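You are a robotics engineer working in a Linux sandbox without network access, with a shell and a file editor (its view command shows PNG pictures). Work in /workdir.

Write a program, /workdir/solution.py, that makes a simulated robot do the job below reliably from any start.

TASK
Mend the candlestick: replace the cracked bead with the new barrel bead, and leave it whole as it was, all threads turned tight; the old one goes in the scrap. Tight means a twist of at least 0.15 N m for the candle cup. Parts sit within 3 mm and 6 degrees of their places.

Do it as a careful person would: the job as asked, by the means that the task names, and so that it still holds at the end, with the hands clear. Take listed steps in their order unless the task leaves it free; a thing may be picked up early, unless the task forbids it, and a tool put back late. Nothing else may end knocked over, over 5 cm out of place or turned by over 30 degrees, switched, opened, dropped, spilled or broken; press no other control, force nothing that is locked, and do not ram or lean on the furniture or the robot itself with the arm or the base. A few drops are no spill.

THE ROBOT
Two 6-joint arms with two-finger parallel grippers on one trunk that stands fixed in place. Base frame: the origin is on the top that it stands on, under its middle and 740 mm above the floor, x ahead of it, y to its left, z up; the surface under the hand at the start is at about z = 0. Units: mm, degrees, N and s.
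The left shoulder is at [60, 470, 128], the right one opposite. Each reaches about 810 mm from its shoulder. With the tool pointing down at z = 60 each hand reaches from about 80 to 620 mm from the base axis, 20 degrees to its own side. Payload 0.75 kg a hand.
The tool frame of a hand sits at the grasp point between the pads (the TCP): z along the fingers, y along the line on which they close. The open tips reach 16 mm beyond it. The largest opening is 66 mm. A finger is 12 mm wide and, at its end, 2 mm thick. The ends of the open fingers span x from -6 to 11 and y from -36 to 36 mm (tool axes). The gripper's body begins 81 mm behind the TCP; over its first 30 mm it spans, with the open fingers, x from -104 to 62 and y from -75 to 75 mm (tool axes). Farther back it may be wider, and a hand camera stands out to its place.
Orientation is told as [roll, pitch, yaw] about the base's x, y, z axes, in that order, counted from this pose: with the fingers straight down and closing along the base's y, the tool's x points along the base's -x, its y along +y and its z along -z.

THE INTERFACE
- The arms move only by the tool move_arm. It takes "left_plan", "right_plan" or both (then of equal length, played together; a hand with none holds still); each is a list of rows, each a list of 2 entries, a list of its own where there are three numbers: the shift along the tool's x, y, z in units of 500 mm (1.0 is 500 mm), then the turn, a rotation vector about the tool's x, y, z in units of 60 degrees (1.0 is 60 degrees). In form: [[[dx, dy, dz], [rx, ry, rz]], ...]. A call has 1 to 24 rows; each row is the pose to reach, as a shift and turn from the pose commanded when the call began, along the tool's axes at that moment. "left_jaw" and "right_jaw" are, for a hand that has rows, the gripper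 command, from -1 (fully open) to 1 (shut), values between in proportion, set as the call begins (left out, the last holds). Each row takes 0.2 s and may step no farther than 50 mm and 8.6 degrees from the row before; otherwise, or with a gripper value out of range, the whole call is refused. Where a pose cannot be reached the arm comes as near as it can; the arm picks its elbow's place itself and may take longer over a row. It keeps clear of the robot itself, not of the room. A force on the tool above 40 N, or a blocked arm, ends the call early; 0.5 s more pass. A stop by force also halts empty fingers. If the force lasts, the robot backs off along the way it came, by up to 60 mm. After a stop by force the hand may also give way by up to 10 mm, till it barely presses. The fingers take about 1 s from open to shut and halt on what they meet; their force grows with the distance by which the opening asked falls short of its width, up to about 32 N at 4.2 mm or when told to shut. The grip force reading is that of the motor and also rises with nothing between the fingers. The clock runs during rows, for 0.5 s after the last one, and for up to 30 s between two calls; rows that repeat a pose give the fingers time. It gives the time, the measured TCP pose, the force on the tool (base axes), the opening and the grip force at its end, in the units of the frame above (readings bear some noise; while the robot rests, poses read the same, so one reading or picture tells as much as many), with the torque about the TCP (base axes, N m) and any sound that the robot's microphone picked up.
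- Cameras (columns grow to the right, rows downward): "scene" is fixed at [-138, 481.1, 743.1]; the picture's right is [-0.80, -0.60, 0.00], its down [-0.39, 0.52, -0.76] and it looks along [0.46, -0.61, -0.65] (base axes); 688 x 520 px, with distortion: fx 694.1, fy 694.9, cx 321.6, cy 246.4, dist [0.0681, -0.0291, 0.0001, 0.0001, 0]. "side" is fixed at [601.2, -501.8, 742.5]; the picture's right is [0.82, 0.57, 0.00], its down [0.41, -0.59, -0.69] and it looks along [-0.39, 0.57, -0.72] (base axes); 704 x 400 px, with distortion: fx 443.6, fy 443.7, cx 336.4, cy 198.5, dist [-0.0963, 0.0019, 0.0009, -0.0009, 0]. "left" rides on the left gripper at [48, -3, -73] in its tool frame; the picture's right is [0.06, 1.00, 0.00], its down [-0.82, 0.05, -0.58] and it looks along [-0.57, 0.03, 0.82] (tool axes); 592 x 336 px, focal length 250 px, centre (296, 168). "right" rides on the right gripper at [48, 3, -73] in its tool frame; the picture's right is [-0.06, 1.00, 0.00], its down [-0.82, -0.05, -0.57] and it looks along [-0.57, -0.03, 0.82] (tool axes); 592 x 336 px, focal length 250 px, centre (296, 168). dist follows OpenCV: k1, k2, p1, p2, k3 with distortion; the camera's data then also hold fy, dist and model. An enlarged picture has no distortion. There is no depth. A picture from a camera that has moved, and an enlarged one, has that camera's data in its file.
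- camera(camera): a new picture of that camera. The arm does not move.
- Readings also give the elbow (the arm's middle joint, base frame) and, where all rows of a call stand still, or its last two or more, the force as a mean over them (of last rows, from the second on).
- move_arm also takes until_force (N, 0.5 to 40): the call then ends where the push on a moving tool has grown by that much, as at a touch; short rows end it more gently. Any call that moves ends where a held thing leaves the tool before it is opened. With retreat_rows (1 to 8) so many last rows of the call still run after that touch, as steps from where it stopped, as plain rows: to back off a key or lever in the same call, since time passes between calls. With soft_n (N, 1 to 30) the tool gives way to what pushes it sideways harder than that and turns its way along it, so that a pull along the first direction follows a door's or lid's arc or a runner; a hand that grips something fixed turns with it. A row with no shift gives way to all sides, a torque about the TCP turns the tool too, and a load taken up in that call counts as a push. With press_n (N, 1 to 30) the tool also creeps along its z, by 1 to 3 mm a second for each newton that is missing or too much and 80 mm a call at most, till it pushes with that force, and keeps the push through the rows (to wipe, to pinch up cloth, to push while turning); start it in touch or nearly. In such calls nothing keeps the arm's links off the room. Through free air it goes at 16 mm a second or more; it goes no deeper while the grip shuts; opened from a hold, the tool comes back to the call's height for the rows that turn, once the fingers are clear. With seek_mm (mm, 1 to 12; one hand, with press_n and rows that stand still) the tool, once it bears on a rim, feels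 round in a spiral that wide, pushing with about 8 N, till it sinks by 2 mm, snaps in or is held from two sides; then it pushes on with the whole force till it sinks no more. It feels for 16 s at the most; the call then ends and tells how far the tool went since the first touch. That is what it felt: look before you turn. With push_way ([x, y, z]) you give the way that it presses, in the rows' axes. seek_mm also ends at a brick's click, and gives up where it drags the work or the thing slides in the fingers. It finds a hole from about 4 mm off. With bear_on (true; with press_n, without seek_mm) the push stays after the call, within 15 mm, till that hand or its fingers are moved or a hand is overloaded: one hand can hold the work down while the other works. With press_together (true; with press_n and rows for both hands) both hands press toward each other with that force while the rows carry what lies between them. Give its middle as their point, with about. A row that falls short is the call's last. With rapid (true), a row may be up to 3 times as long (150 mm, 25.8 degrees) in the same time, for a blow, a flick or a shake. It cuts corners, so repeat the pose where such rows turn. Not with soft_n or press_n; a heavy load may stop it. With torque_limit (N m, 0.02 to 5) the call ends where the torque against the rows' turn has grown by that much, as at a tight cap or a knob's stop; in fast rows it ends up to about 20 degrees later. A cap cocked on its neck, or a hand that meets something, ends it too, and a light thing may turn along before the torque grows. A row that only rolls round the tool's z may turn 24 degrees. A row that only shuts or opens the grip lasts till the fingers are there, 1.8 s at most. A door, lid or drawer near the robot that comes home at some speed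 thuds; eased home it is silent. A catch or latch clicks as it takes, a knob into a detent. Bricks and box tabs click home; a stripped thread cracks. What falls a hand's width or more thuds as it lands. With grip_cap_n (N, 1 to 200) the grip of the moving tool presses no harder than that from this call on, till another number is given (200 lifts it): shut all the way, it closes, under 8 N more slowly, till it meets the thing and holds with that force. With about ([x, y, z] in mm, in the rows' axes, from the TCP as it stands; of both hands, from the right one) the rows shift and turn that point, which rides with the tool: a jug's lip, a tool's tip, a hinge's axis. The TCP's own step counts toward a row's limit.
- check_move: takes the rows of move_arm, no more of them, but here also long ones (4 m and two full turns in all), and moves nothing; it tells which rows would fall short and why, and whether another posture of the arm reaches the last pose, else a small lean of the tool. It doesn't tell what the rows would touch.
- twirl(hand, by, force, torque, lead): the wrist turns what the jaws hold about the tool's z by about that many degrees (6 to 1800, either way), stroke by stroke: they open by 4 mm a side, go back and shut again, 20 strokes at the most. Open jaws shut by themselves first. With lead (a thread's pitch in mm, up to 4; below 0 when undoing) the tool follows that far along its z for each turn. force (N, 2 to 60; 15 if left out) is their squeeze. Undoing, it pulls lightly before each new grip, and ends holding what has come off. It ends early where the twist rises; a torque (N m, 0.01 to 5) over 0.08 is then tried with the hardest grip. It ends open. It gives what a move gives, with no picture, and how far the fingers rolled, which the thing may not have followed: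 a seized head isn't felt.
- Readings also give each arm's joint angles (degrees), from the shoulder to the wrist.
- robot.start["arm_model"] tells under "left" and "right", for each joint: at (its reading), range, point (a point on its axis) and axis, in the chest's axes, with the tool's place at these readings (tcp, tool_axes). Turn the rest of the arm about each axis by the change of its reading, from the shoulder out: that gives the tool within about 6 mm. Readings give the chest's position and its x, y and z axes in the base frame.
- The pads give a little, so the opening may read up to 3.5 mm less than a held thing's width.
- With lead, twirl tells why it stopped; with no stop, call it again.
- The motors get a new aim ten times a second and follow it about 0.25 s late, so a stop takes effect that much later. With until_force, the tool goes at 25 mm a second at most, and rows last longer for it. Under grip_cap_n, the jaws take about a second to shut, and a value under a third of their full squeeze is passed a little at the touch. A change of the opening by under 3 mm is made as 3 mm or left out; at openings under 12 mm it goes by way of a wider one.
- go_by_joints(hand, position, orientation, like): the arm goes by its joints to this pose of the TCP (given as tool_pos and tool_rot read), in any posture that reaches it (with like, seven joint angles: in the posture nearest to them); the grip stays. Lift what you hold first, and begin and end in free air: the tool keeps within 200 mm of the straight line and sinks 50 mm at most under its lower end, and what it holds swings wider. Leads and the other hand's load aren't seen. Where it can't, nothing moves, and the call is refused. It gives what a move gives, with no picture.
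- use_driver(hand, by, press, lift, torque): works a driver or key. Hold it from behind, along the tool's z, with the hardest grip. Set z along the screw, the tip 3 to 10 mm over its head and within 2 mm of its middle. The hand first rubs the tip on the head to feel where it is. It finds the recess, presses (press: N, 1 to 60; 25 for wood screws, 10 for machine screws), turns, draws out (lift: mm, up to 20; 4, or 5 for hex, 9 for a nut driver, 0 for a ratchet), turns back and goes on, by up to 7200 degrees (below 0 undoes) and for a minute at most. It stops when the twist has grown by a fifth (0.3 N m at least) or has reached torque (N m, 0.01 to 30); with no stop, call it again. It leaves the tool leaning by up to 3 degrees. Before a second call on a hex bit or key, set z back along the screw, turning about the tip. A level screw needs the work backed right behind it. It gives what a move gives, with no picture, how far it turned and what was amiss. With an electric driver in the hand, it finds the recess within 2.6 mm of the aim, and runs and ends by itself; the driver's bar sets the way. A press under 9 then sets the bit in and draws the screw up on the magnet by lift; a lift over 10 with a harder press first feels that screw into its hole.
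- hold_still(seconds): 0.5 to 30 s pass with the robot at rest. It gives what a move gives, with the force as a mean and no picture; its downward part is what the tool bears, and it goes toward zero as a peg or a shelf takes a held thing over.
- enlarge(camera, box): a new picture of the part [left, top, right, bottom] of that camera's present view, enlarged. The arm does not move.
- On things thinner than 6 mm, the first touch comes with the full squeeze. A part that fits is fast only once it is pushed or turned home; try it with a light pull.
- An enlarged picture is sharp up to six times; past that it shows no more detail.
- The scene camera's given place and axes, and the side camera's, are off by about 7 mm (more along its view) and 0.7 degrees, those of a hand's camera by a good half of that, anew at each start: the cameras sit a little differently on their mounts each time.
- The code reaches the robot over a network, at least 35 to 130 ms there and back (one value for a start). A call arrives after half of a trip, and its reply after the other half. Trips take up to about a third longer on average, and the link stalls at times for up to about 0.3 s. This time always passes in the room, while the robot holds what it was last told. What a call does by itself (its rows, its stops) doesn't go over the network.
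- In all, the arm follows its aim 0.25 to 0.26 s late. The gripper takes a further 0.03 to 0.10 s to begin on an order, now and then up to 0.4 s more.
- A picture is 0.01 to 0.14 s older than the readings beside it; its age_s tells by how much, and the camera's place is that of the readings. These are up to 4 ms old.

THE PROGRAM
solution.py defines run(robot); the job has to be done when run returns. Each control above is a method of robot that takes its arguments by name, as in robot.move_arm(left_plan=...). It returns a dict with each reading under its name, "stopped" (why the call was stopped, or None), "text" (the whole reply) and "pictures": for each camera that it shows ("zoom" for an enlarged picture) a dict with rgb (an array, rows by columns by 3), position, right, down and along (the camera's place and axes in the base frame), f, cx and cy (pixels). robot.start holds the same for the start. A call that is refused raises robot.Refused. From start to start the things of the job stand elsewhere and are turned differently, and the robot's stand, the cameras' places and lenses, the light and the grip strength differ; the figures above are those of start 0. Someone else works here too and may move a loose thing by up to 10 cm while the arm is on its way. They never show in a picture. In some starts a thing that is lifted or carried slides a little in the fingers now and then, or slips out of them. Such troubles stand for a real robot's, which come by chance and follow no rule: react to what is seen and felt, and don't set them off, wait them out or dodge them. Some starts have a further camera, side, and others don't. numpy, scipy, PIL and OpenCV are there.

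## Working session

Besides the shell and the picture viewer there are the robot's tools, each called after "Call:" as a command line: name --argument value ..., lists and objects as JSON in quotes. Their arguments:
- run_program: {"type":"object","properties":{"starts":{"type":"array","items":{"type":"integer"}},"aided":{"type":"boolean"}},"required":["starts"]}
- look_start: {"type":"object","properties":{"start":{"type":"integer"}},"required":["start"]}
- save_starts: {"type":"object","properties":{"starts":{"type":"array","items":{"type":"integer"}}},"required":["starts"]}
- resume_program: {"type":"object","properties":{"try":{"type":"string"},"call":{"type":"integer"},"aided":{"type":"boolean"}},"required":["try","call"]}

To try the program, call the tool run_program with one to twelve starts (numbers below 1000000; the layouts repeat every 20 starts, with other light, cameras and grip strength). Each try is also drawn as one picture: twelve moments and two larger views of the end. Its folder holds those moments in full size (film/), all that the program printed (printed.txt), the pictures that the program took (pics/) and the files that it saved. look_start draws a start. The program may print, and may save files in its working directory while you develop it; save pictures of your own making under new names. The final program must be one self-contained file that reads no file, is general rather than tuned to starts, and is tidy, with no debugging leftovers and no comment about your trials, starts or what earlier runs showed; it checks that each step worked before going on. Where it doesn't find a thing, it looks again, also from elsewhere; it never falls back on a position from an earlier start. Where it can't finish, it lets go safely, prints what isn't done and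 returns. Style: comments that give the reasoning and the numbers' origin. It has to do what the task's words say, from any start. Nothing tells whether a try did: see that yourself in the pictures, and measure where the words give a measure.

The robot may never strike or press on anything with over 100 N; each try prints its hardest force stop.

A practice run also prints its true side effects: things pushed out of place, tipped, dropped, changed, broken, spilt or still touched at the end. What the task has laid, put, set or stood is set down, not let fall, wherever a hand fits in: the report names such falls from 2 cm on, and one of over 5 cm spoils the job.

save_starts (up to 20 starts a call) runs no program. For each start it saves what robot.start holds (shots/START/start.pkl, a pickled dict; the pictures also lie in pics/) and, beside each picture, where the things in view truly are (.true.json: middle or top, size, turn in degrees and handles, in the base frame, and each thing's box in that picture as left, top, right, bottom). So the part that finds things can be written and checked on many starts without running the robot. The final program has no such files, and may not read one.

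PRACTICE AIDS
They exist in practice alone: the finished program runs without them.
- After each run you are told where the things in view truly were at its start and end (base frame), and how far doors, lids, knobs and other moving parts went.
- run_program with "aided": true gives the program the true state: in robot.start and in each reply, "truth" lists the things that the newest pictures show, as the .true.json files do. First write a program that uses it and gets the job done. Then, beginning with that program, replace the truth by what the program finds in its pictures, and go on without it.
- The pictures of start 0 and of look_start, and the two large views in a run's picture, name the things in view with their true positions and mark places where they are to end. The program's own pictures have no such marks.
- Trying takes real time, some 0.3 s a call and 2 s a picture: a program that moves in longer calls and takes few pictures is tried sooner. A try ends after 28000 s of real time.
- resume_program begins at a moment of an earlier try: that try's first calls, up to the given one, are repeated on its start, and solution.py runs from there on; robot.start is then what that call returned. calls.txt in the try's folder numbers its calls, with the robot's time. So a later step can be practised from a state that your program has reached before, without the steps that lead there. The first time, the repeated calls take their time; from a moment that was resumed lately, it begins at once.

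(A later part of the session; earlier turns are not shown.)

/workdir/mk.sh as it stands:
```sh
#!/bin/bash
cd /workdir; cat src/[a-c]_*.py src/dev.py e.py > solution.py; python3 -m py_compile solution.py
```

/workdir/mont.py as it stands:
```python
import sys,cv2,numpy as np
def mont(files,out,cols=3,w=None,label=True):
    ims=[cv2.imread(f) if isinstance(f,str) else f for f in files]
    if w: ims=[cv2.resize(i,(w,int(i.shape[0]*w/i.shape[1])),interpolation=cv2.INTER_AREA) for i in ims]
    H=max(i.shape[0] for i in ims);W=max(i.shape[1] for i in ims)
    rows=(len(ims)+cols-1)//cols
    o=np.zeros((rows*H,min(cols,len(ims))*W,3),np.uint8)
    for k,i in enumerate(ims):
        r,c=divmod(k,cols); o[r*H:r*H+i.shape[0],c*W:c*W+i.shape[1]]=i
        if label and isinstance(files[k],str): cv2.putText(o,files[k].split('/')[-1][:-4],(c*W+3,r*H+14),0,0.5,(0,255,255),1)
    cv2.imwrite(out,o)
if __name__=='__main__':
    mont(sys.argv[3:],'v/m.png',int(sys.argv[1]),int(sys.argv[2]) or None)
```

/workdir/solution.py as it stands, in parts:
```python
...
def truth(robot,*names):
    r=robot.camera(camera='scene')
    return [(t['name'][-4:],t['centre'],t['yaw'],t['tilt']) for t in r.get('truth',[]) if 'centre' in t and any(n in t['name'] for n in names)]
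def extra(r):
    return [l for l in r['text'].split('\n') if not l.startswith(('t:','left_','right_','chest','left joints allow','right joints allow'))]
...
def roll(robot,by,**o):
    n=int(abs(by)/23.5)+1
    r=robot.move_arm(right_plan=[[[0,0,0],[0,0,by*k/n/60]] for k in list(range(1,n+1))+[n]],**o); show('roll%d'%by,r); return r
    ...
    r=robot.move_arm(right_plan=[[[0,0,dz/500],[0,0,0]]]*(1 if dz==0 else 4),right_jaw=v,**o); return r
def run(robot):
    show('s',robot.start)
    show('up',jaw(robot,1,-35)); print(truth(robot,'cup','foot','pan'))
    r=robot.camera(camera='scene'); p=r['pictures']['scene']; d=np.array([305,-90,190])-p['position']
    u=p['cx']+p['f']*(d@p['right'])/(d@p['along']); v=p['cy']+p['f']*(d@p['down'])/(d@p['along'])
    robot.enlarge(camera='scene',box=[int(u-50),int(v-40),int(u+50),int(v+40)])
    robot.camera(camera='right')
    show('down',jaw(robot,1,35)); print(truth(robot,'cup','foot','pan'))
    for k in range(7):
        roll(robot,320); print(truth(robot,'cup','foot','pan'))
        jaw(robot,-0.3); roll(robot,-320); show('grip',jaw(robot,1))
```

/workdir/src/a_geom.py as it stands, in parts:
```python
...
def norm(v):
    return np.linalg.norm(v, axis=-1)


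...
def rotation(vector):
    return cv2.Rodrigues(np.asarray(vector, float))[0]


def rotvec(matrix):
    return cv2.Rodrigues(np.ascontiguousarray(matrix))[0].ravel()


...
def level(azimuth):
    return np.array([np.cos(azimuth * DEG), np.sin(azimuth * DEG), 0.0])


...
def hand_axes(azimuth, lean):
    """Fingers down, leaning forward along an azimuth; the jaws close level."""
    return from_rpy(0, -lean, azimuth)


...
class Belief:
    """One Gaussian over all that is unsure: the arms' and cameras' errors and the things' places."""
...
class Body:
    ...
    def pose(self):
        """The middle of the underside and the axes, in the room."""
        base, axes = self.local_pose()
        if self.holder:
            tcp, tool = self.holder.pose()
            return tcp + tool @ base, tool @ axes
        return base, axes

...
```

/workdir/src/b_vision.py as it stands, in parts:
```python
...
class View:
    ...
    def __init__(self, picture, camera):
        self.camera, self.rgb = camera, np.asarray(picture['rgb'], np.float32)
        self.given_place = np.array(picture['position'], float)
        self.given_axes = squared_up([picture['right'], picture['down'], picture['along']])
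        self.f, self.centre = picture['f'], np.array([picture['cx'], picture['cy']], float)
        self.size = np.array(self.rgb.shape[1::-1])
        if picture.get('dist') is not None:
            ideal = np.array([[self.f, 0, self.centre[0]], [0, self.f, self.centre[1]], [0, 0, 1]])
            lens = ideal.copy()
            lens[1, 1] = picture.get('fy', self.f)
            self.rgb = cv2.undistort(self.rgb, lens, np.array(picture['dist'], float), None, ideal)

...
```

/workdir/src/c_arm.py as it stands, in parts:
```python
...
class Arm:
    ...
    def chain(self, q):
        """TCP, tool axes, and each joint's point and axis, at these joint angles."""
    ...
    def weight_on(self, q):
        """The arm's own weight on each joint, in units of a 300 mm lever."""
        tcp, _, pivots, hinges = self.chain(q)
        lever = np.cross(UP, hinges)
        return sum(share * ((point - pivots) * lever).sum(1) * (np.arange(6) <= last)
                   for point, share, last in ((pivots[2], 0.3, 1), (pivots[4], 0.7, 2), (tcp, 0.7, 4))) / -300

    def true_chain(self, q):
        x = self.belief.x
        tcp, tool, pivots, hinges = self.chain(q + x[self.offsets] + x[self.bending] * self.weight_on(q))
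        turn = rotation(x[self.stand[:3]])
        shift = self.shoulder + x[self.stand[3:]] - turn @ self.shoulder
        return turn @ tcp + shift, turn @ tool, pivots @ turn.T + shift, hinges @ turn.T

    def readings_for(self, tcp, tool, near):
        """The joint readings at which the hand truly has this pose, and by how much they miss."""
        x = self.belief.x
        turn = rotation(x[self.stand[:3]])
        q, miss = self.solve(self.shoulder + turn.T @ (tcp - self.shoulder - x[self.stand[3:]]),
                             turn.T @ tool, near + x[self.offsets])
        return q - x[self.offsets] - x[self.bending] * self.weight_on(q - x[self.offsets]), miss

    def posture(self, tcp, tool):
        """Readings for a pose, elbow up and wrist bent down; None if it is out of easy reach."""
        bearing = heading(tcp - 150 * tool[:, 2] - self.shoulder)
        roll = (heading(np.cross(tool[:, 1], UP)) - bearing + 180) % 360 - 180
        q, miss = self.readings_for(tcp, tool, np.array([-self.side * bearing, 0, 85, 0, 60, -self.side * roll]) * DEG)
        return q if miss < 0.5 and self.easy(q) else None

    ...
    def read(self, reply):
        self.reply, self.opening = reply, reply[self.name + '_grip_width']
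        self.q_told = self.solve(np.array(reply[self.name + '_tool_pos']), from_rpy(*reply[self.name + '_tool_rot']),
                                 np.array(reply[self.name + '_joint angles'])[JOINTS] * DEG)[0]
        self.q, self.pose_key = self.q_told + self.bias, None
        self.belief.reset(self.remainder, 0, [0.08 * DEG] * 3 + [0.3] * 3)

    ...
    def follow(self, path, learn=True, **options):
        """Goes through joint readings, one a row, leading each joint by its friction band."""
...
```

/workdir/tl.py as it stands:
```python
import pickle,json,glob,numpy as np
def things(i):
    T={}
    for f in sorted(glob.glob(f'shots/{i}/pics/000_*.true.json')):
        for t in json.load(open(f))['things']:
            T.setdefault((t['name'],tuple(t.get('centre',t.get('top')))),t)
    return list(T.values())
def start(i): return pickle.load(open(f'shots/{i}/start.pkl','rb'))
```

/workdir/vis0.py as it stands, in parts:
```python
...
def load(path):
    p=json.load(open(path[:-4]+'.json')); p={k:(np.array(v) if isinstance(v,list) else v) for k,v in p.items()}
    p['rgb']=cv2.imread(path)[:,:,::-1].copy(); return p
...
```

View /workdir/v/m.png

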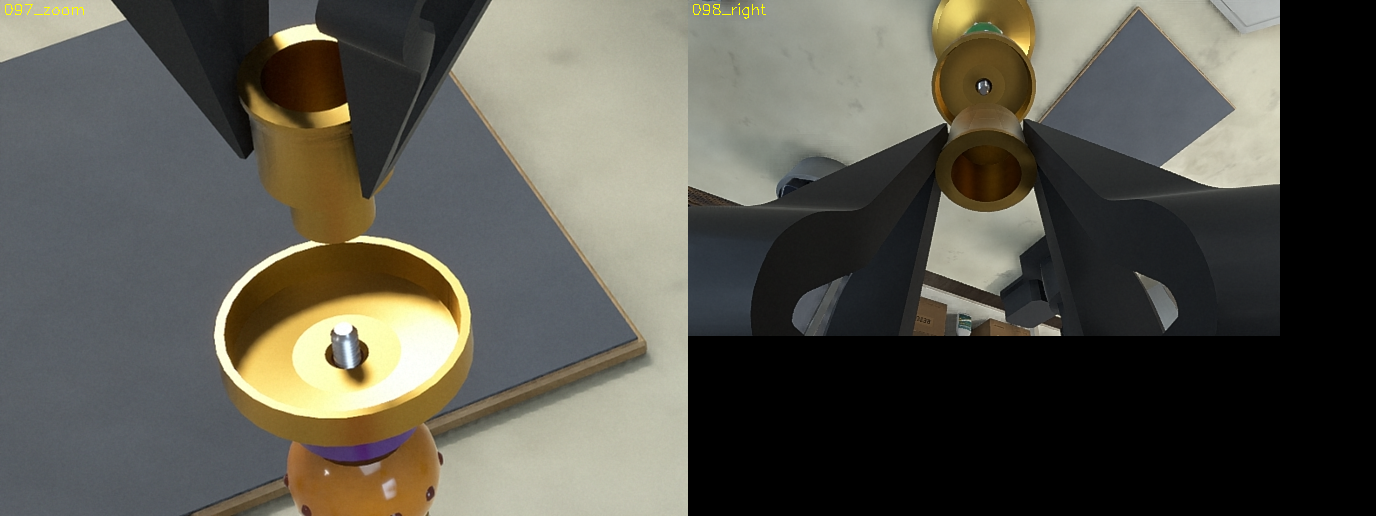

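```bash
cd /workdir && grep -n "159.2 s" runs/010_start9/calls.txt; python3 - <<'EOF'
s=open('/workdir/solution.py').read()
s=s[:s.index('def run')]+'''def run(robot):
    print([t for t in robot.camera(camera='scene')['truth'] if 'cup' in t['name'] or 'foot' in t['name']])
    roll(robot,200)
    for k in range(16):
        r=robot.move_arm(right_plan=[[[0,0,0],[0,0,a/60]] for a in (2,4,6,8,8)])
        print(r['right_joint angles'][-1],r['right_ft_torque'][2],r['right_contact_force'],r['right_grip_width'],r['right_gripper_force'],[(t[1],t[2]) for t in truth(robot,'cup','foot')],extra(r))
'''
open('/workdir/solution.py','w').write(s)
EOF
```

```text
99:99 159.2 s move_arm
```

Call:
resume_program --try "010_start9" --call 99 --aided true

```text
start 9: the program ran to its end; ended at 188 s after 34 calls; force stops 0; side effects: candle cup is still touched; picture: runs/011_start9/film.png
truly, at the start (base frame, mm): green ball bead middle [305.0, -90.0, 46.0], turned -90.0 degrees; brass spacer middle [305.0, -90.0, 68.0], turned -90.0 degrees; barrel bead middle [202.0, 162.0, 15.0], turned 70.0 degrees; brass spacer middle [305.0, -90.0, 110.0], turned -90.0 degrees; orange ball bead middle [305.0, -90.0, 129.0], turned -90.0 degrees; purple cone bead middle [305.0, -90.0, 153.0], turned -90.0 degrees; drip pan middle [305.0, -90.0, 170.0], turned -90.0 degrees; candle cup middle [305.0, -90.0, 188.0], turned -90.0 degrees; cracked bead middle [305.0, -90.0, 89.0], turned -90.0 degrees; scrap top [365.0, 110.0, 4.0], turned -90.0 degrees; candlestick foot middle [305.0, -90.0, 88.0], turned -90.0 degrees; scrap tray middle [365.0, 110.0, 11.0], turned -90.0 degrees; leaflet middle [552.0, -106.0, 133.0], turned -87.0 degrees; bead board middle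 [300.0, -305.0, 3.0], turned -90.0 degrees
truly, at the end (base frame, mm): green ball bead middle [304.0, -92.0, 46.0], turned -94.0 degrees; brass spacer middle [304.0, -92.0, 68.0], turned -94.0 degrees; barrel bead middle [202.0, 162.0, 15.0], turned 70.0 degrees; brass spacer middle [304.0, -92.0, 110.0], turned -95.0 degrees; orange ball bead middle [304.0, -92.0, 129.0], turned -95.0 degrees; purple cone bead middle [304.0, -92.0, 153.0], turned -95.0 degrees; drip pan middle [304.0, -92.0, 169.0], turned -95.0 degrees; candle cup middle [304.0, -92.0, 187.0], turned -121.0 degrees; cracked bead middle [304.0, -92.0, 89.0], turned -95.0 degrees; scrap top [365.0, 110.0, 4.0], turned -90.0 degrees; candlestick foot middle [304.0, -92.0, 88.0], turned -94.0 degrees; leaflet middle [552.0, -106.0, 133.0], turned -87.0 degrees; scrap tray middle [365.0, 110.0, 11.0], turned -90.0 degrees; bead board middle [300.0, -305.0, 3.0], turned -90.0 degrees; oval stone middle [193.0, 452.0, 14.0], turned -112.0 degrees; square stone middle [253.0, 452.0, 13.0], turned -101.0 degrees
[{'name': 'candle cup', 'centre': [305.0, -90.0, 188.0], 'size': [30.0, 30.0, 40.0], 'yaw': -171.0, 'tilt': 0, 'foot_top_z': [168.0, 208.0]}, {'name': 'candlestick foot', 'centre': [305.0, -90.0, 88.0], 'size': [112.0, 112.0, 176.0], 'yaw': -90.0, 'tilt': 0, 'foot_top_z': [0.0, 176.0]}]
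roll200 161.7 [302.5, -90.6, 206.7] 28.6 [-0.7, -3.7, 0.2] 0.24 39.9  
47.8 0.2 [2.8, 0.2, -0.6] 28.6 32.9 [([305.0, -92.0, 188.0], -18.0), ([305.0, -92.0, 88.0], -92.0)] []
55.9 0.24 [0.4, -2.8, -0.3] 28.6 32.7 [([305.0, -92.0, 188.0], -26.0), ([305.0, -92.0, 88.0], -92.0)] []
63.3 0.25 [-0.9, -2.8, 0.1] 28.6 32.7 [([305.0, -92.0, 188.0], -33.0), ([305.0, -92.0, 88.0], -92.0)] []
71.5 0.26 [0.7, -3.9, -0.4] 28.6 32.4 [([305.0, -92.0, 188.0], -42.0), ([305.0, -92.0, 88.0], -92.0)] []
79.7 0.24 [0.2, -3.5, 0.5] 28.6 32.8 [([305.0, -92.0, 188.0], -50.0), ([305.0, -92.0, 88.0], -92.0)] []
87.6 0.31 [3.2, 1.2, 2.9] 28.6 32.7 [([305.0, -91.0, 188.0], -56.0), ([305.0, -92.0, 88.0], -92.0)] []
95.9 0.21 [2.7, 2.1, 2.9] 28.1 33.1 [([305.0, -91.0, 188.0], -57.0), ([305.0, -91.0, 88.0], -92.0)] []
103.7 0.26 [3.8, 1.4, 5.2] 27.9 33.2 [([305.0, -91.0, 188.0], -62.0), ([305.0, -91.0, 88.0], -92.0)] []
111.7 0.38 [2.0, 0.3, 0.0] 27.9 32.7 [([305.0, -91.0, 188.0], -70.0), ([305.0, -91.0, 88.0], -92.0)] []
119.7 0.31 [2.2, 1.2, 2.0] 27.9 33.0 [([305.0, -91.0, 188.0], -77.0), ([305.0, -91.0, 88.0], -92.0)] []
127.5 0.38 [1.7, 0.1, -0.1] 27.9 32.8 [([305.0, -91.0, 188.0], -84.0), ([305.0, -91.0, 88.0], -92.0)] []
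135.7 0.35 [0.5, -2.2, -0.2] 27.9 33.2 [([305.0, -91.0, 188.0], -92.0), ([305.0, -91.0, 88.0], -92.0)] []
143.4 0.38 [3.6, 2.2, 3.9] 27.9 33.2 [([305.0, -91.0, 187.0], -99.0), ([305.0, -91.0, 88.0], -93.0)] []
151.3 0.48 [1.2, -2.4, 0.5] 27.9 33.0 [([305.0, -92.0, 187.0], -107.0), ([305.0, -92.0, 88.0], -93.0)] []
159.5 0.49 [2.3, 0.7, 1.2] 28.1 32.9 [([304.0, -92.0, 187.0], -114.0), ([304.0, -92.0, 88.0], -93.0)] []
167.5 0.48 [1.5, 0.5, 1.7] 28.1 33.0 [([304.0, -92.0, 187.0], -121.0), ([304.0, -92.0, 88.0], -94.0)] []
```

```bash
cd /workdir && cp e.py e_old1.py && cat > e.py <<'EOF'
def eased(a,q,step=12,tail=(3,1.5,.7)):
    pass
def line(a,tcp,tool,step,tail):
    at,axes=a.true_chain(a.q)[:2]; turn=rotvec(tool@axes.T); D=max(norm(tcp-at),norm(turn)*120)
    s=[0]
    for d in list(tail)+[step]*100:
        s.append(s[-1]+d)
        if s[-1]>=D and len(s)>len(tail)//2+1: break
    t=1-np.array(s[::-1][1:])/s[-1]
    q=a.q; path=[]
    for k in t:
        q,m=a.readings_for(at+k*(tcp-at),rotation(k*turn)@axes,q); path.append(q)
    return path
def run(robot):
    B=Belief(); R=Arm(robot,B,'right'); rng=np.random.default_rng(0); LOG=[]
    send=R.send
    def logged(c,**o):
        q0=R.q.copy(); c0=R.command.copy(); t0=R.reply['t']; ok=send(c,**o); LOG.append(dict(q0=q0,c0=c0,c=np.array(c),q=R.q.copy(),t0=t0,t=R.reply['t'],w=R.weight_on(R.q),ok=ok)); return ok
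    R.send=logged
    for r,lean in ((450,15),(500,22),(350,15),(470,0)):
        P=R.shoulder*[1,1,0]+r*level(5); T=hand_axes(5,lean)
        def go(p,step,tail,tag):
            R.follow(line(R,p,T,step,tail)); at,ax=R.pose(); return '%s%s '%(tag,np.round(at-p,1))
        for rep in range(3):
            tail=[(),(1,2,4),(.5,1,1.5,2.5,4)][rep]
            o=go(P+[30,-40,260],35,(8,20),'far')
            o+=go(P+[0,0,215],12,tail,'d'); c=rng.normal(0,1.5,3)*[1,1,0]
            o+=go(P+c+[0,0,200],12,tail,'d'); o+=go(P+c+[0,0,192],12,tail,'d'); o+=go(P+c+[0,0,110],12,tail,'D')
            print(r,lean,rep,o); o=''
            o+=go(P+c+[0,0,108],12,tail,'s'); o+=go(P+c+[0,0,114],12,tail,'u');o+=go(P+c+[0,0,200],12,tail,'U')
            for k in range(3): o+=go(P+[0,0,200],12,tail,'s')
            print('      ',o)
    print(R.lag/DEG); pickle.dump(LOG,open('log.pkl','wb'))
EOF
./mk.sh
```

```text
(no output)
```

Call:
run_program --starts '[9]' --aided true

```text
start 9: the program ran to its end; ended at 228 s after 132 calls; force stops 0; side effects: none; picture: runs/012_start9/film.png
truly, at the start (base frame, mm): green ball bead middle [305.0, -90.0, 46.0], turned -90.0 degrees; brass spacer middle [305.0, -90.0, 68.0], turned -90.0 degrees; barrel bead middle [202.0, 162.0, 15.0], turned 70.0 degrees; brass spacer middle [305.0, -90.0, 110.0], turned -90.0 degrees; orange ball bead middle [305.0, -90.0, 129.0], turned -90.0 degrees; purple cone bead middle [305.0, -90.0, 153.0], turned -90.0 degrees; drip pan middle [305.0, -90.0, 170.0], turned -90.0 degrees; candle cup middle [305.0, -90.0, 188.0], turned -90.0 degrees; cracked bead middle [305.0, -90.0, 89.0], turned -90.0 degrees; scrap top [365.0, 110.0, 4.0], turned -90.0 degrees; candlestick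 foot middle [305.0, -90.0, 88.0], turned -90.0 degrees; scrap tray middle [365.0, 110.0, 11.0], turned -90.0 degrees; leaflet middle [552.0, -106.0, 133.0], turned -87.0 degrees; bead board middle [300.0, -305.0, 3.0], turned -90.0 degrees
truly, at the end (base frame, mm): green ball bead middle [305.0, -90.0, 46.0], turned -90.0 degrees; brass spacer middle [305.0, -90.0, 68.0], turned -90.0 degrees; barrel bead middle [202.0, 162.0, 15.0], turned 70.0 degrees; brass spacer middle [305.0, -90.0, 110.0], turned -90.0 degrees; orange ball bead middle [305.0, -90.0, 129.0], turned -90.0 degrees; purple cone bead middle [305.0, -90.0, 153.0], turned -90.0 degrees; drip pan middle [305.0, -90.0, 170.0], turned -90.0 degrees; candle cup middle [305.0, -90.0, 188.0], turned -90.0 degrees; cracked bead middle [305.0, -90.0, 89.0], turned -90.0 degrees; scrap top [365.0, 110.0, 4.0], turned -90.0 degrees; thread spool middle [730.0, -490.0, 23.0], turned 0.0 degrees; thread spool middle [750.0, -550.0, 23.0], turned 0.0 degrees; scrap tray middle [365.0, 110.0, 11.0], turned -90.0 degrees; thread spool middle [730.0, -610.0, 23.0], turned 0.0 degrees; bead board middle [300.0, -305.0, 3.0], turned -90.0 degrees; candlestick foot middle [305.0, -90.0, 88.0], turned -90.0 degrees
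.5] 
450 15 1 far[ 0.1  0.6 -0. ] d[ 0.4 -0.3  0.5] d[-0.   0.8 -0.9] d[-0.5 -0.3 -2.1] D[ 0.4 -0.5  0.6] 
       s[-0.4  0.1 -0.9] u[0.9 0.3 2.2] U[0.6 0.3 2.2] s[-0.4 -0.5  0.3] s[-0.1  1.  -0.8] s[ 0.5 -1.3 -0.7] 
450 15 2 far[-0.3  0.5 -0.8] d[-0.2 -0.1  1.2] d[ 0.2  0.6 -1.4] d[0.1 0.9 1.3] D[-0.   0.6 -0.9] 
       s[-0.7 -1.6 -1.8] u[ 1.1 -0.1  2.4] U[0.4 0.6 1.1] s[-0.7  0.2  0.1] s[ 0.1 -0.5 -0.6] s[ 0.7  0.4 -0.8] 
500 22 0 far[ 0.4 -0.2  0.6] d[-1.5  0.8 -0.3] d[-0.4 -0.6 -1. ] d[-0.2 -0.2  0.6] D[-0.6  0.7 -0.2] 
       s[ 1.6  0.4 -0.2] u[ 0.1 -0.3  1. ] U[-0.4 -0.1  0.9] s[-0.2 -0.5 -0.8] s[0.6 0.1 2. ] s[-0.5 -0.7 -1.2] 
500 22 1 far[-1.1  0.2 -1. ] d[0.5 0.3 0. ] d[-0.1  0.5  0.1] d[0.2 1.  0.7] D[-0.2 -3.2 -1.7] 
       s[-0.6  1.1 -1.8] u[0.8 0.5 1.7] U[ 0.8 -0.3  0.8] s[ 0.2  0.7 -0.3] s[ 0.3  0.5 -0.3] s[ 0.4 -0.1  0.3] 
500 22 2 far[-1.4  0.6  0.4] d[ 0.1 -1.5  1.6] d[-0.6  1.   0.3] d[ 0.  -0.1 -2. ] D[-0.7 -0.2 -0.7] 
       s[-0.2 -0.1 -0.1] u[1.  0.9 0.6] U[ 0.5 -1.4  0.7] s[-0.2  0.2  0.1] s[-0.2  0.3 -1.1] s[-0.7 -0.4 -0.8] 
350 15 0 far[0.3 0.5 1.6] d[ 0.4 -0.5  0.1] d[ 0.3 -0.5  0.2] d[-0.1 -0.3  0.3] D[-0.2  0.7  0.2] 
       s[ 0.2  0.2 -0.2] u[-0.7  0.1 -0.7] U[0.2 0.1 0. ] s[0.7 0.8 1.4] s[-0.3 -0.4  0.5] s[-0.1 -0.2 -1.1] 
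350 15 1 far[-0.7  0.1 -1.2] d[ 0.2 -0.5  0.4] d[0.4 0.6 1.2] d[-0.2  0.2 -0.1] D[-0.1 -1.1 -0.2] 
       s[-0.   0.6 -0.1] u[-0.9  0.7 -0.9] U[-0.1 -0.9 -0.2] s[ 0.7 -0.   1.2] s[ 0.8 -0.   0.3] s[-0.2 -0.1 -0.5] 
350 15 2 far[-0.6  0.4 -1.2] d[ 0.  -0.2  0.6] d[-0.1  0.5 -0.2] d[ 0.5  0.7 -1. ] D[ 0.7 -0.1  1.4] 
       s[-0.  -0.3  0.1] u[-0.4 -0.3 -0.4] U[-0.6  0.5  0.6] s[1.  0.2 0.7] s[ 0.   0.2 -0.3] s[-0.3 -0.2  0.3] 
470 0 0 far[-0.5  0.8 -1.6] d[-0.1 -0.7 -1.1] d[-0.1  0.  -0.2] d[0.8 0.1 1.1] D[ 0.5  0.5 -0.4] 
       s[-0.2 -1.2 -1.1] u[ 1.2 -0.7  0.6] U[-0.   1.3 -0.7] s[0.6 0.8 0.7] s[-0.5 -0.6 -0. ] s[ 0.8 -0.4 -0.1] 
470 0 1 far[-1.   0.5  0.1] d[ 0.8 -0.7  0.7] d[-0.2 -0.4  0.4] d[ 0.4  0.4 -0.2] D[ 0.1 -0.3 -0.1] 
       s[-0.1 -0.3 -0.2] u[1.6 0.2 1.6] U[ 0.3  0.8 -0.2] s[-0.2  0.3 -0.2] s[1.7 0.1 0. ] s[-0.5 -0.1  0.2] 
470 0 2 far[-0.9  0.   0.2] d[-1.6 -1.2 -1.4] d[-0.5  0.2 -0.2] d[-0.   0.3 -0.9] D[0.1 0.4 1.1] 
       s[-0.  -0.1 -0.9] u[1.6 0.1 0. ] U[-0.6  0.  -0.7] s[0.5 0.4 0. ] s[-0.  -0.3  1. ] s[-0.3  0.  -0.1] 
[[ 0.    0.29  0.02  0.13]
 [ 0.4  -0.    0.31  0.4 ]
 [ 0.35  0.14  0.15  0.03]
 [ 1.3   0.13 -0.03 -0.12]
 [ 0.8   0.13 -0.03  0.04]
 [ 0.    0.22 -0.01  0.35]]
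```

```bash
cd /workdir && cat > t10.py <<'EOF'
import pickle,numpy as np
np.set_printoptions(precision=2,suppress=True,linewidth=200)
L=pickle.load(open('runs/012_start9/log.pkl','rb')); D=np.pi/180
for j in (0,1):
  print('joint',j)
  for l in L[11:55]:
    c=np.r_[l['c0'][j],l['c'][:,j]]/D
    print('n%2d dq %6.2f dc %6.2f last dc %s  e0 %5.2f e %5.2f w %.2f'%(len(c)-1,(l['q'][j]-l['q0'][j])/D,c[-1]-c[0],np.diff(c)[-4:-1],(l['q0'][j]-l['c0'][j])/D,(l['q'][j]-l['c'][-1][j])/D,l['w'][1]))
EOF
python3 t10.py
```

```text
joint 0
n 5 dq  -5.39 dc  -6.31 last dc [-1.99 -1.09 -0.43]  e0 -0.56 e  0.36 w 2.24
n 9 dq   5.55 dc   6.28 last dc [0.35 0.17 0.09]  e0  0.36 e -0.37 w 2.08
n 5 dq   0.02 dc  -0.84 last dc [-0.04 -0.02 -0.01]  e0 -0.37 e  0.49 w 2.08
n 5 dq  -0.14 dc  -0.12 last dc [-0.04 -0.02 -0.01]  e0  0.49 e  0.48 w 2.08
n11 dq  -0.04 dc  -0.03 last dc [-0. -0. -0.]  e0  0.48 e  0.47 w 2.10
n 3 dq  -0.15 dc  -0.01 last dc [-0. -0.]  e0  0.47 e  0.32 w 2.10
n 4 dq   0.05 dc   0.81 last dc [0.74 0.04 0.02]  e0  0.32 e -0.43 w 2.10
n11 dq   0.00 dc   0.06 last dc [0. 0. 0.]  e0 -0.43 e -0.49 w 2.08
n 3 dq   0.25 dc   0.17 last dc [0.1  0.07]  e0 -0.49 e -0.42 w 2.08
n 3 dq   0.04 dc  -0.76 last dc [-0.01 -0.74]  e0 -0.42 e  0.38 w 2.08
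n 3 dq  -0.11 dc  -0.05 last dc [-0.03 -0.03]  e0  0.38 e  0.32 w 2.08
n 5 dq  -5.52 dc  -5.69 last dc [-2.02 -1.11 -0.44]  e0  0.32 e  0.50 w 2.24
n11 dq   5.61 dc   6.36 last dc [0.13 0.09 0.04]  e0  0.50 e -0.25 w 2.08
n 7 dq   0.15 dc   0.14 last dc [0.01 0.01 0.  ]  e0 -0.25 e -0.25 w 2.10
n 6 dq  -0.00 dc  -0.02 last dc [-0. -0. -0.]  e0 -0.25 e -0.23 w 2.09
n13 dq   0.09 dc  -0.01 last dc [-0. -0. -0.]  e0 -0.23 e -0.13 w 2.11
n 4 dq  -0.35 dc  -0.81 last dc [-0.75 -0.04 -0.02]  e0 -0.13 e  0.33 w 2.11
n 6 dq   0.17 dc   0.87 last dc [0.04 0.02 0.01]  e0  0.33 e -0.37 w 2.12
n13 dq   0.15 dc   0.04 last dc [0. 0. 0.]  e0 -0.37 e -0.27 w 2.09
n 5 dq  -0.18 dc  -0.94 last dc [-0.07 -0.05 -0.02]  e0 -0.27 e  0.48 w 2.08
n 4 dq  -0.20 dc  -0.05 last dc [-0.01 -0.02 -0.01]  e0  0.48 e  0.33 w 2.08
n 4 dq   0.18 dc   0.79 last dc [0.73 0.04 0.02]  e0  0.33 e -0.28 w 2.08
n 6 dq  -5.58 dc  -6.13 last dc [-1.37 -0.74 -0.29]  e0 -0.28 e  0.27 w 2.45
n 7 dq   5.68 dc   6.19 last dc [0.93 0.95 0.97]  e0  0.27 e -0.23 w 2.28
n 3 dq  -0.31 dc  -0.91 last dc [-0.78 -0.13]  e0 -0.23 e  0.36 w 2.27
n 2 dq   0.04 dc   0.74 last dc [0.74]  e0  0.36 e -0.33 w 2.28
n 8 dq   0.11 dc   0.01 last dc [0. 0. 0.]  e0 -0.33 e -0.23 w 2.29
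n 2 dq  -0.05 dc  -0.76 last dc [-0.76]  e0 -0.23 e  0.47 w 2.30
n 2 dq  -0.08 dc  -0.03 last dc [-0.03]  e0  0.47 e  0.42 w 2.29
n 9 dq  -0.06 dc   0.73 last dc [0.01 0.01 0.71]  e0  0.42 e -0.37 w 2.27
n 2 dq   0.26 dc   0.17 last dc [0.17]  e0 -0.37 e -0.27 w 2.29
n 2 dq  -0.10 dc  -0.75 last dc [-0.75]  e0 -0.27 e  0.37 w 2.28
n 2 dq  -0.02 dc   0.02 last dc [0.02]  e0  0.37 e  0.33 w 2.28
n 5 dq  -5.20 dc  -5.34 last dc [-1.89 -1.04 -0.41]  e0  0.33 e  0.47 w 2.45
n 9 dq   5.27 dc   6.01 last dc [0.33 0.17 0.08]  e0  0.47 e -0.26 w 2.29
n 5 dq   0.00 dc  -0.02 last dc [-0. -0. -0.]  e0 -0.26 e -0.24 w 2.27
n 5 dq   0.08 dc  -0.02 last dc [-0.01 -0.   -0.  ]  e0 -0.24 e -0.14 w 2.26
n11 dq  -0.36 dc  -0.77 last dc [-0. -0. -0.]  e0 -0.14 e  0.27 w 2.28
n 4 dq   0.32 dc   0.85 last dc [0.74 0.07 0.04]  e0  0.27 e -0.26 w 2.29
n 5 dq  -0.08 dc  -0.73 last dc [-0.01 -0.01 -0.  ]  e0 -0.26 e  0.38 w 2.28
n11 dq  -0.04 dc   0.01 last dc [0. 0. 0.]  e0  0.38 e  0.33 w 2.27
n 3 dq   0.22 dc   0.72 last dc [0.7  0.02]  e0  0.33 e -0.17 w 2.29
n 3 dq  -0.17 dc  -0.78 last dc [-0.73 -0.05]  e0 -0.17 e  0.44 w 2.29
n 3 dq  -0.07 dc   0.01 last dc [0. 0.]  e0  0.44 e  0.36 w 2.29
joint 1
n 5 dq   6.11 dc   6.23 last dc [2.23 1.57 0.7 ]  e0  0.39 e  0.27 w 2.24
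n 9 dq  -6.32 dc  -7.79 last dc [-0.3  -0.15 -0.07]  e0  0.27 e  1.73 w 2.08
n 5 dq   0.06 dc   1.44 last dc [0.02 0.01 1.35]  e0  1.73 e  0.36 w 2.08
n 5 dq   0.19 dc   0.13 last dc [0.03 0.02 0.01]  e0  0.36 e  0.41 w 2.08
n11 dq   3.58 dc   3.58 last dc [0.23 0.11 0.06]  e0  0.41 e  0.41 w 2.10
n 3 dq   0.05 dc   0.13 last dc [0.08 0.04]  e0  0.41 e  0.34 w 2.10
n 4 dq  -0.32 dc  -1.71 last dc [-1.57 -0.09 -0.04]  e0  0.34 e  1.73 w 2.10
n11 dq  -3.57 dc  -3.50 last dc [-0.08 -0.04 -0.02]  e0  1.73 e  1.66 w 2.08
n 3 dq  -0.12 dc   0.01 last dc [0.   0.01]  e0  1.66 e  1.53 w 2.08
n 3 dq   0.29 dc   1.43 last dc [1.38 0.05]  e0  1.53 e  0.39 w 2.08
n 3 dq   0.08 dc  -1.41 last dc [-1.37 -0.05]  e0  0.39 e  1.88 w 2.08
n 5 dq   5.89 dc   7.55 last dc [2.22 1.57 0.7 ]  e0  1.88 e  0.21 w 2.24
n11 dq  -6.38 dc  -7.70 last dc [-0.1  -0.07 -0.03]  e0  0.21 e  1.54 w 2.08
n 7 dq   0.93 dc   1.99 last dc [0.05 0.03 0.02]  e0  1.54 e  0.48 w 2.10
n 6 dq  -0.30 dc  -1.36 last dc [-0.02 -0.01 -0.  ]  e0  0.48 e  1.54 w 2.09
n13 dq   3.79 dc   5.04 last dc [0.09 0.06 0.03]  e0  1.54 e  0.29 w 2.11
n 4 dq   0.15 dc   0.13 last dc [0.07 0.04 0.02]  e0  0.29 e  0.31 w 2.11
n 6 dq  -0.22 dc  -1.75 last dc [-0.06 -0.04 -0.02]  e0  0.31 e  1.83 w 2.12
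n13 dq  -3.67 dc  -3.58 last dc [-0.03 -0.02 -0.01]  e0  1.83 e  1.75 w 2.09
n 5 dq  -0.53 dc  -0.39 last dc [-0.11 -0.07 -0.04]  e0  1.75 e  1.61 w 2.08
n 4 dq   0.09 dc   1.41 last dc [1.35 0.04 0.02]  e0  1.61 e  0.28 w 2.08
n 4 dq   0.26 dc   0.03 last dc [0.01 0.01 0.01]  e0  0.28 e  0.52 w 2.08
n 6 dq  12.28 dc  12.16 last dc [3.41 2.23 0.96]  e0  0.52 e  0.63 w 2.45
n 7 dq  -7.62 dc  -8.64 last dc [-1.11 -1.   -0.9 ]  e0  0.63 e  1.66 w 2.28
n 3 dq   0.09 dc   1.40 last dc [-0.09  1.49]  e0  1.66 e  0.34 w 2.27
n 2 dq   0.22 dc   0.15 last dc [0.15]  e0  0.34 e  0.42 w 2.28
n 8 dq   3.29 dc   3.50 last dc [0.58 0.65 0.73]  e0  0.42 e  0.21 w 2.29
n 2 dq   0.61 dc   0.24 last dc [0.24]  e0  0.21 e  0.58 w 2.30
n 2 dq  -0.89 dc  -2.01 last dc [-2.01]  e0  0.58 e  1.70 w 2.29
n 9 dq  -3.38 dc  -3.28 last dc [-0.31 -0.24 -0.17]  e0  1.70 e  1.61 w 2.27
n 2 dq   0.64 dc   1.89 last dc [1.89]  e0  1.61 e  0.35 w 2.29
n 2 dq  -0.25 dc  -1.46 last dc [-1.46]  e0  0.35 e  1.57 w 2.28
n 2 dq   0.19 dc   1.50 last dc [1.5]  e0  1.57 e  0.26 w 2.28
n 5 dq   6.78 dc   6.93 last dc [2.48 1.79 0.81]  e0  0.26 e  0.11 w 2.45
n 9 dq  -6.71 dc  -8.39 last dc [-0.31 -0.15 -0.07]  e0  0.11 e  1.79 w 2.29
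n 5 dq  -0.68 dc  -0.69 last dc [-0.15 -0.07 -0.04]  e0  1.79 e  1.80 w 2.27
n 5 dq  -0.11 dc   0.07 last dc [0.01 0.01 0.  ]  e0  1.80 e  1.61 w 2.26
n11 dq   3.79 dc   5.06 last dc [0.23 0.12 0.06]  e0  1.61 e  0.34 w 2.28
n 4 dq   0.28 dc   0.08 last dc [0.06 0.02 0.01]  e0  0.34 e  0.54 w 2.29
n 5 dq  -0.77 dc  -1.93 last dc [-0.13 -0.06 -0.03]  e0  0.54 e  1.70 w 2.28
n11 dq  -3.34 dc  -3.34 last dc [-0.06 -0.03 -0.01]  e0  1.70 e  1.70 w 2.27
n 3 dq   0.74 dc   2.11 last dc [1.86 0.25]  e0  1.70 e  0.33 w 2.29
n 3 dq   0.02 dc   0.00 last dc [0. 0.]  e0  0.33 e  0.34 w 2.29
n 3 dq   0.25 dc  -0.01 last dc [-0. -0.]  e0  0.34 e  0.60 w 2.29
```

```bash
cd /workdir && python3 - <<'EOF'
from tl import *
for i in range(20):
    T=things(i); g=lambda n:[t for t in T if t['name']==n and 'centre' in t]
    f=g('candlestick foot')[0]['centre']; s='%2d foot %d,%d'%(i,f[0],f[1])
    for n in ('barrel bead','scrap tray','leaflet','bead board'):
        t=g(n); s+=' | %s '%n[:4]+('%d,%d y%d'%(*t[0]['centre'][:2],t[0]['yaw']) if t else '-')
    oth=[(t['name'],*map(int,t['centre'][:2])) for t in T if 'centre' in t and not any(k in t['name'] for k in ('bead','spacer','pan','cup','foot','scrap','leaflet')) and t['centre'][0]<650 and -700<t['centre'][1]<400]
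    print(s,oth)
print([t for t in things(0) if t['name']=='leaflet'])
EOF
python3 mont.py 5 380 $(for i in $(seq 0 19); do echo shots/$i/pics/000_scene.png; done)
```

```text
 0 foot 305,-40 | barr 264,175 y-21 | scra 365,160 y-90 | leaf 547,-82 y-89 | bead 300,-255 y-90 []
 1 foot 355,10 | barr 321,133 y75 | scra 415,210 y-90 | leaf 612,22 y-90 | bead 350,-205 y-90 []Traceback (most recent call last):
  File "<stdin>", line 4, in <module>
IndexError: list index out of range
```

View /workdir/v/m.png

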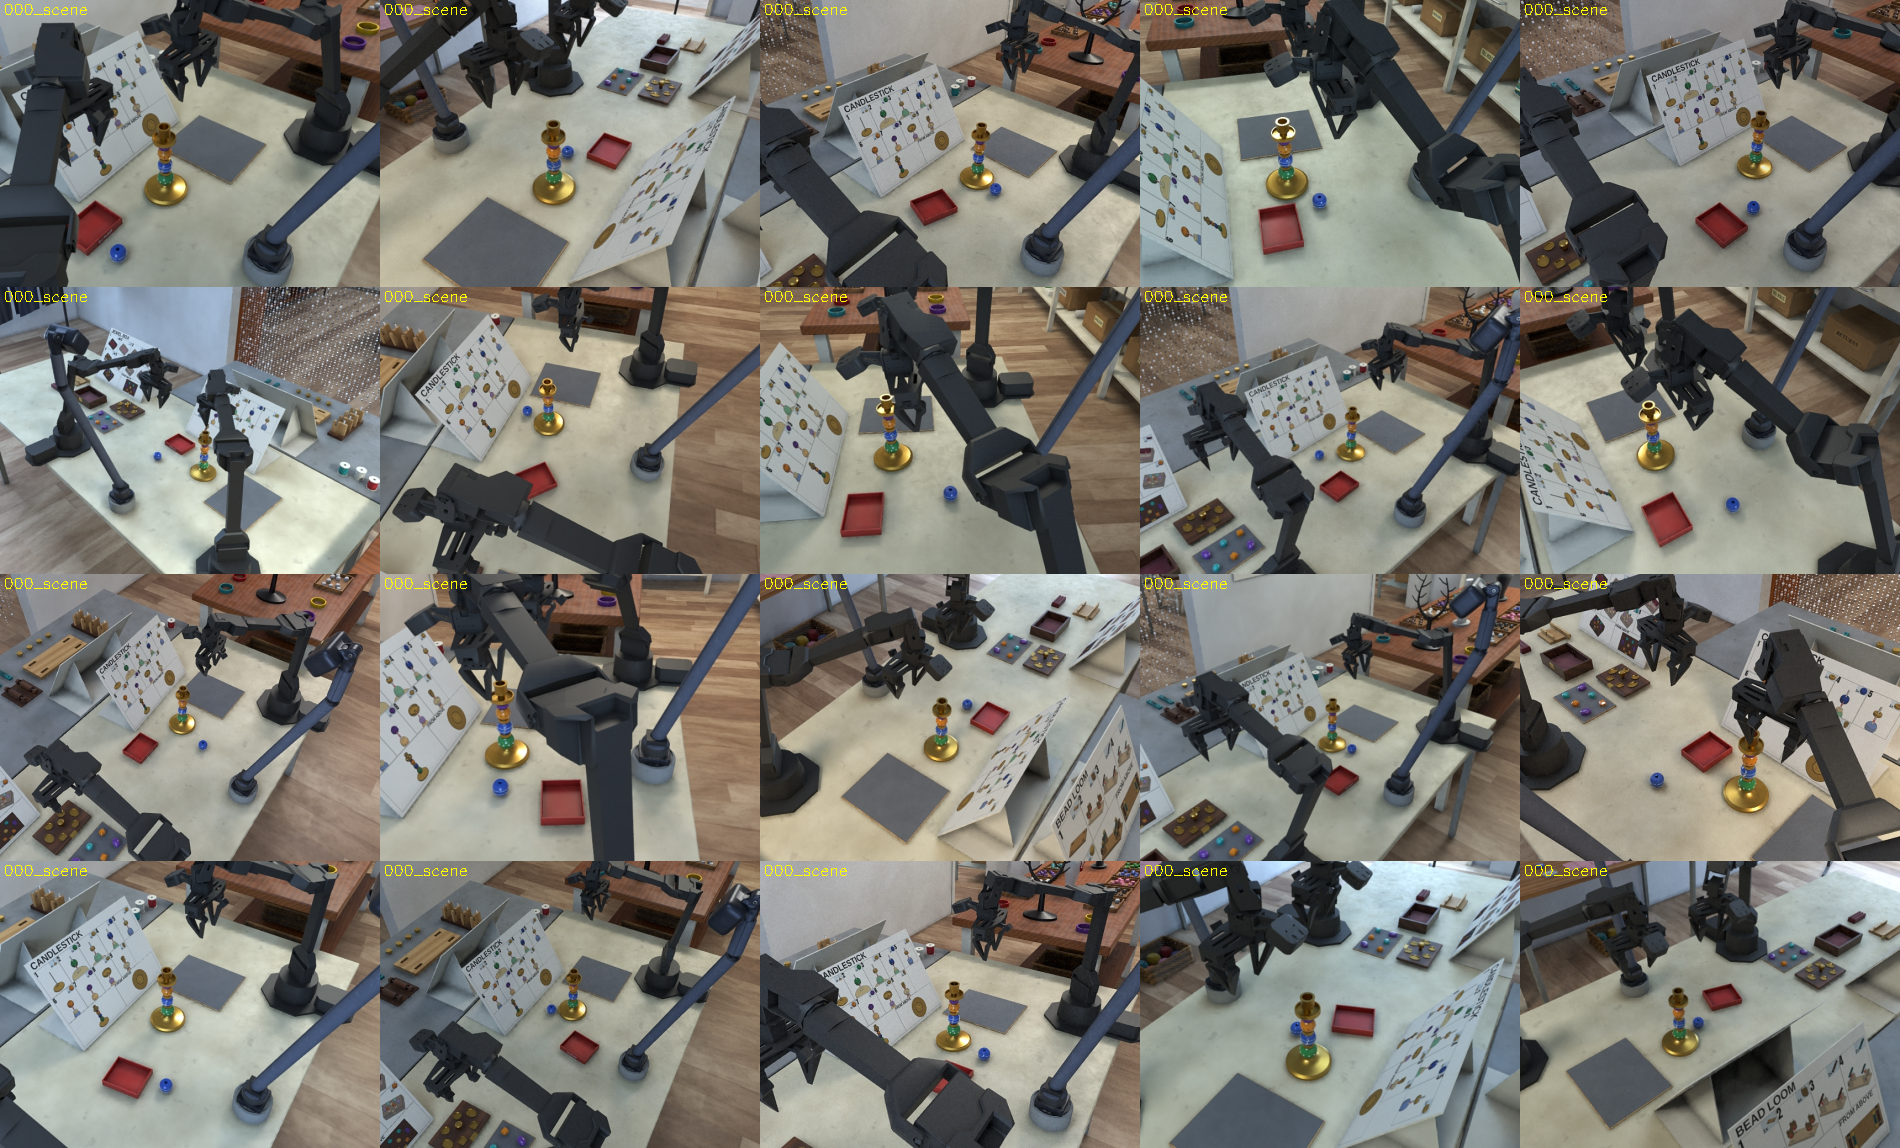

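```bash
cd /workdir && python3 - <<'EOF'
from tl import *
for i in range(20):
    T=things(i); g=lambda n:[t for t in T if t['name']==n and 'centre' in t]
    f=g('green ball bead')[0]['centre']; s='%2d foot %d,%d'%(i,f[0],f[1])
    for n in ('barrel bead','scrap tray','leaflet','bead board'):
        t=g(n); s+=' | %s '%n[:4]+('%d,%d y%d'%(*t[0]['centre'][:2],t[0]['yaw']) if t else '-')
    oth=[(t['name'],*map(int,t['centre'][:2])) for t in T if 'centre' in t and not any(k in t['name'] for k in ('bead','spacer','pan','cup','foot','scrap','leaflet')) and t['centre'][0]<650 and -700<t['centre'][1]<400]
    print(s,oth, 'side' in start(i)['pictures'])
print([t for t in things(0) if t['name']=='leaflet'])
EOF
```

```text
 0 foot 305,-40 | barr 264,175 y-21 | scra 365,160 y-90 | leaf 547,-82 y-89 | bead 300,-255 y-90 [] True
 1 foot 355,10 | barr 321,133 y75 | scra 415,210 y-90 | leaf 612,22 y-90 | bead 350,-205 y-90 [] True
 2 foot 305,-140 | barr 222,-124 y13 | scra - | leaf - | bead 300,-355 y-90 [] True
 3 foot 355,-90 | barr 288,-3 y89 | scra 393,49 y-90 | leaf 606,-60 y-88 | bead 350,-305 y-90 [] True
 4 foot 305,-140 | barr 178,-3 y33 | scra - | leaf - | bead - [] True
 5 foot 355,-90 | barr 278,110 y-115 | scra 415,110 y-90 | leaf 601,-39 y-92 | bead 350,-305 y-90 [] True
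 6 foot 355,-90 | barr 446,-115 y-84 | scra - | leaf - | bead 350,-305 y-90 [] True
 7 foot 355,-140 | barr 204,17 y-54 | scra 415,60 y-90 | leaf 607,-151 y-90 | bead 350,-355 y-90 [] True
 8 foot 355,-90 | barr 413,24 y-178 | scra - | leaf - | bead 350,-305 y-90 [] True
 9 foot 305,-90 | barr 202,162 y70 | scra 365,110 y-90 | leaf 552,-106 y-87 | bead 300,-305 y-90 [] True
10 foot 355,-140 | barr 222,-88 y-7 | scra - | leaf - | bead - [] True
11 foot 355,10 | barr 331,137 y151 | scra 190,149 y-78 | leaf 594,31 y-93 | bead 350,-205 y-90 [] True
12 foot 355,-90 | barr 321,113 y-103 | scra 415,110 y-90 | leaf 604,-127 y-87 | bead 350,-305 y-90 [] True
13 foot 355,-90 | barr 264,-100 y-124 | scra - | leaf - | bead - [] True
14 foot 355,10 | barr 221,190 y93 | scra 386,175 y178 | leaf 592,15 y-90 | bead 350,-205 y-90 [] True
15 foot 355,-140 | barr 219,74 y5 | scra - | leaf - | bead - [] True
16 foot 305,-140 | barr 374,-94 y59 | scra - | leaf - | bead 300,-355 y-90 [] True
17 foot 355,-140 | barr 236,-115 y-19 | scra - | leaf - | bead - [] True
18 foot 355,-90 | barr 276,-23 y-18 | scra 386,89 y-158 | leaf 613,-41 y-90 | bead 350,-305 y-90 [] True
19 foot 305,-40 | barr 287,48 y-144 | scra 240,195 y-109 | leaf 554,-36 y-93 | bead 300,-255 y-90 [] True
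[{'name': 'leaflet', 'centre': [547.0, -82.0, 133.0], 'size': [420.0, 193.0, 265.0], 'yaw': -89.0, 'tilt': 0, 'foot_top_z': [0.0, 265.0], 'box': [0, 122, 254, 336]}]
```

```bash
cd /workdir && cat > e.py <<'EOF'
def joint_move(a,q,step=35):
    n=int(max(norm(a.chain(q)[0]-a.chain(a.q)[0])/step,abs(q-a.q).max()/(6*DEG)))+2
    t=np.arange(1,n+1)/n; t=.5*t+.5*(t*t*(3-2*t))
    return a.follow([a.q+(q-a.q)*k for k in t])
def run(robot):
    B=Belief(); R=Arm(robot,B,'right'); L=Arm(robot,B,'left')
    joint_move(R,R.posture(np.array([180,-210,300.]),hand_axes(0,0)))
    joint_move(L,L.posture(np.array([170,60,230.]),hand_axes(-88,42)))
    out=[]
    for az in (0,90):
        joint_move(R,R.posture(np.array([180,-210,130.]),hand_axes(az,0)))
        p=robot.enlarge(camera='left',box=[100,0,492,336])['pictures']['zoom']; out.append((p,R.pose(),R.chain(R.q)))
    pickle.dump(out,open('o.pkl','wb'))
EOF
./mk.sh
```

```text
(no output)
```

Call:
run_program --starts '[7]' --aided true

```text
start 7: the program ran to its end; ended at 13 s after 6 calls; force stops 0; side effects: none; picture: runs/013_start7/film.png
truly, at the start (base frame, mm): green ball bead middle [355.0, -140.0, 46.0], turned -90.0 degrees; brass spacer middle [355.0, -140.0, 68.0], turned -90.0 degrees; barrel bead middle [204.0, 17.0, 15.0], turned -54.0 degrees; brass spacer middle [355.0, -140.0, 110.0], turned -90.0 degrees; orange ball bead middle [355.0, -140.0, 129.0], turned -90.0 degrees; purple cone bead middle [355.0, -140.0, 153.0], turned -90.0 degrees; drip pan middle [355.0, -140.0, 170.0], turned -90.0 degrees; candle cup middle [355.0, -140.0, 188.0], turned -90.0 degrees; cracked bead middle [355.0, -140.0, 89.0], turned -90.0 degrees; scrap top [415.0, 60.0, 4.0],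 turned -90.0 degrees; candlestick foot middle [355.0, -140.0, 88.0], turned -90.0 degrees; scrap tray middle [415.0, 60.0, 11.0], turned -90.0 degrees; bead board middle [350.0, -355.0, 3.0], turned -90.0 degrees; leaflet middle [607.0, -151.0, 133.0], turned -90.0 degrees; square stone middle [303.0, 402.0, 13.0], turned -101.0 degrees; oval stone middle [243.0, 402.0, 14.0], turned -112.0 degrees
truly, at the end (base frame, mm): green ball bead middle [355.0, -140.0, 46.0], turned -90.0 degrees; brass spacer middle [355.0, -140.0, 68.0], turned -90.0 degrees; barrel bead middle [204.0, 17.0, 15.0], turned -54.0 degrees; brass spacer middle [355.0, -140.0, 110.0], turned -90.0 degrees; orange ball bead middle [355.0, -140.0, 129.0], turned -90.0 degrees; purple cone bead middle [355.0, -140.0, 153.0], turned -90.0 degrees; drip pan middle [355.0, -140.0, 170.0], turned -90.0 degrees; candle cup middle [355.0, -140.0, 188.0], turned -90.0 degrees; cracked bead middle [355.0, -140.0, 89.0], turned -90.0 degrees; scrap top [415.0, 60.0, 4.0], turned -90.0 degrees; candlestick foot middle [355.0, -140.0, 88.0], turned -90.0 degrees; bead board middle [350.0, -355.0, 3.0], turned -90.0 degrees; scrap tray middle [415.0, 60.0, 11.0], turned -90.0 degrees; oval stone middle [243.0, 402.0, 14.0], turned -112.0 degrees; square stone middle [303.0, 402.0, 13.0], turned -101.0 degrees; leaflet middle [607.0, -151.0, 133.0], turned -90.0 degrees
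```

```bash
cd /workdir && cat > t11.py <<'EOF'
exec(open('src/a_geom.py').read())
import pickle
out=pickle.load(open('runs/013_start7/o.pkl','rb')); ims=[]
for k,(p,(tcp,T),ch) in enumerate(out):
    im=(255*(np.asarray(p['rgb'])[:,:,::-1]/255.)**.55).astype(np.uint8).copy(); s=1.6; im=cv2.resize(im,None,fx=s,fy=s)
    A=np.array([p['right'],p['down'],p['along']]).T
    def px(l):
        d=(tcp+T@np.array(l,float)-p['position'])@A; return tuple(int(v) for v in s*(np.array([p['cx'],p['cy']])+p['f']*d[:2]/d[2]))
    e=np.eye(3)[k]
    for z in (16,0,-40,-81,-111,-150,-200):
        cv2.line(im,px(e*-100+[0,0,z]),px(e*100+[0,0,z]),(0,0,255),1); cv2.putText(im,str(z),px(e*100+[0,0,z]),0,.5,(255,0,0),1)
    for x in (-100,-50,0,50,100):
        cv2.line(im,px(e*x+[0,0,16]),px(e*x+[0,0,-200]),(0,0,255),1); cv2.putText(im,str(x),px(e*x+[0,0,30]),0,.5,(255,0,0),1)
    ims.append(cv2.rotate(im,cv2.ROTATE_180))
cv2.imwrite('v/m.png',np.hstack(ims))
EOF
python3 t11.py
```

```text
(no output)
```

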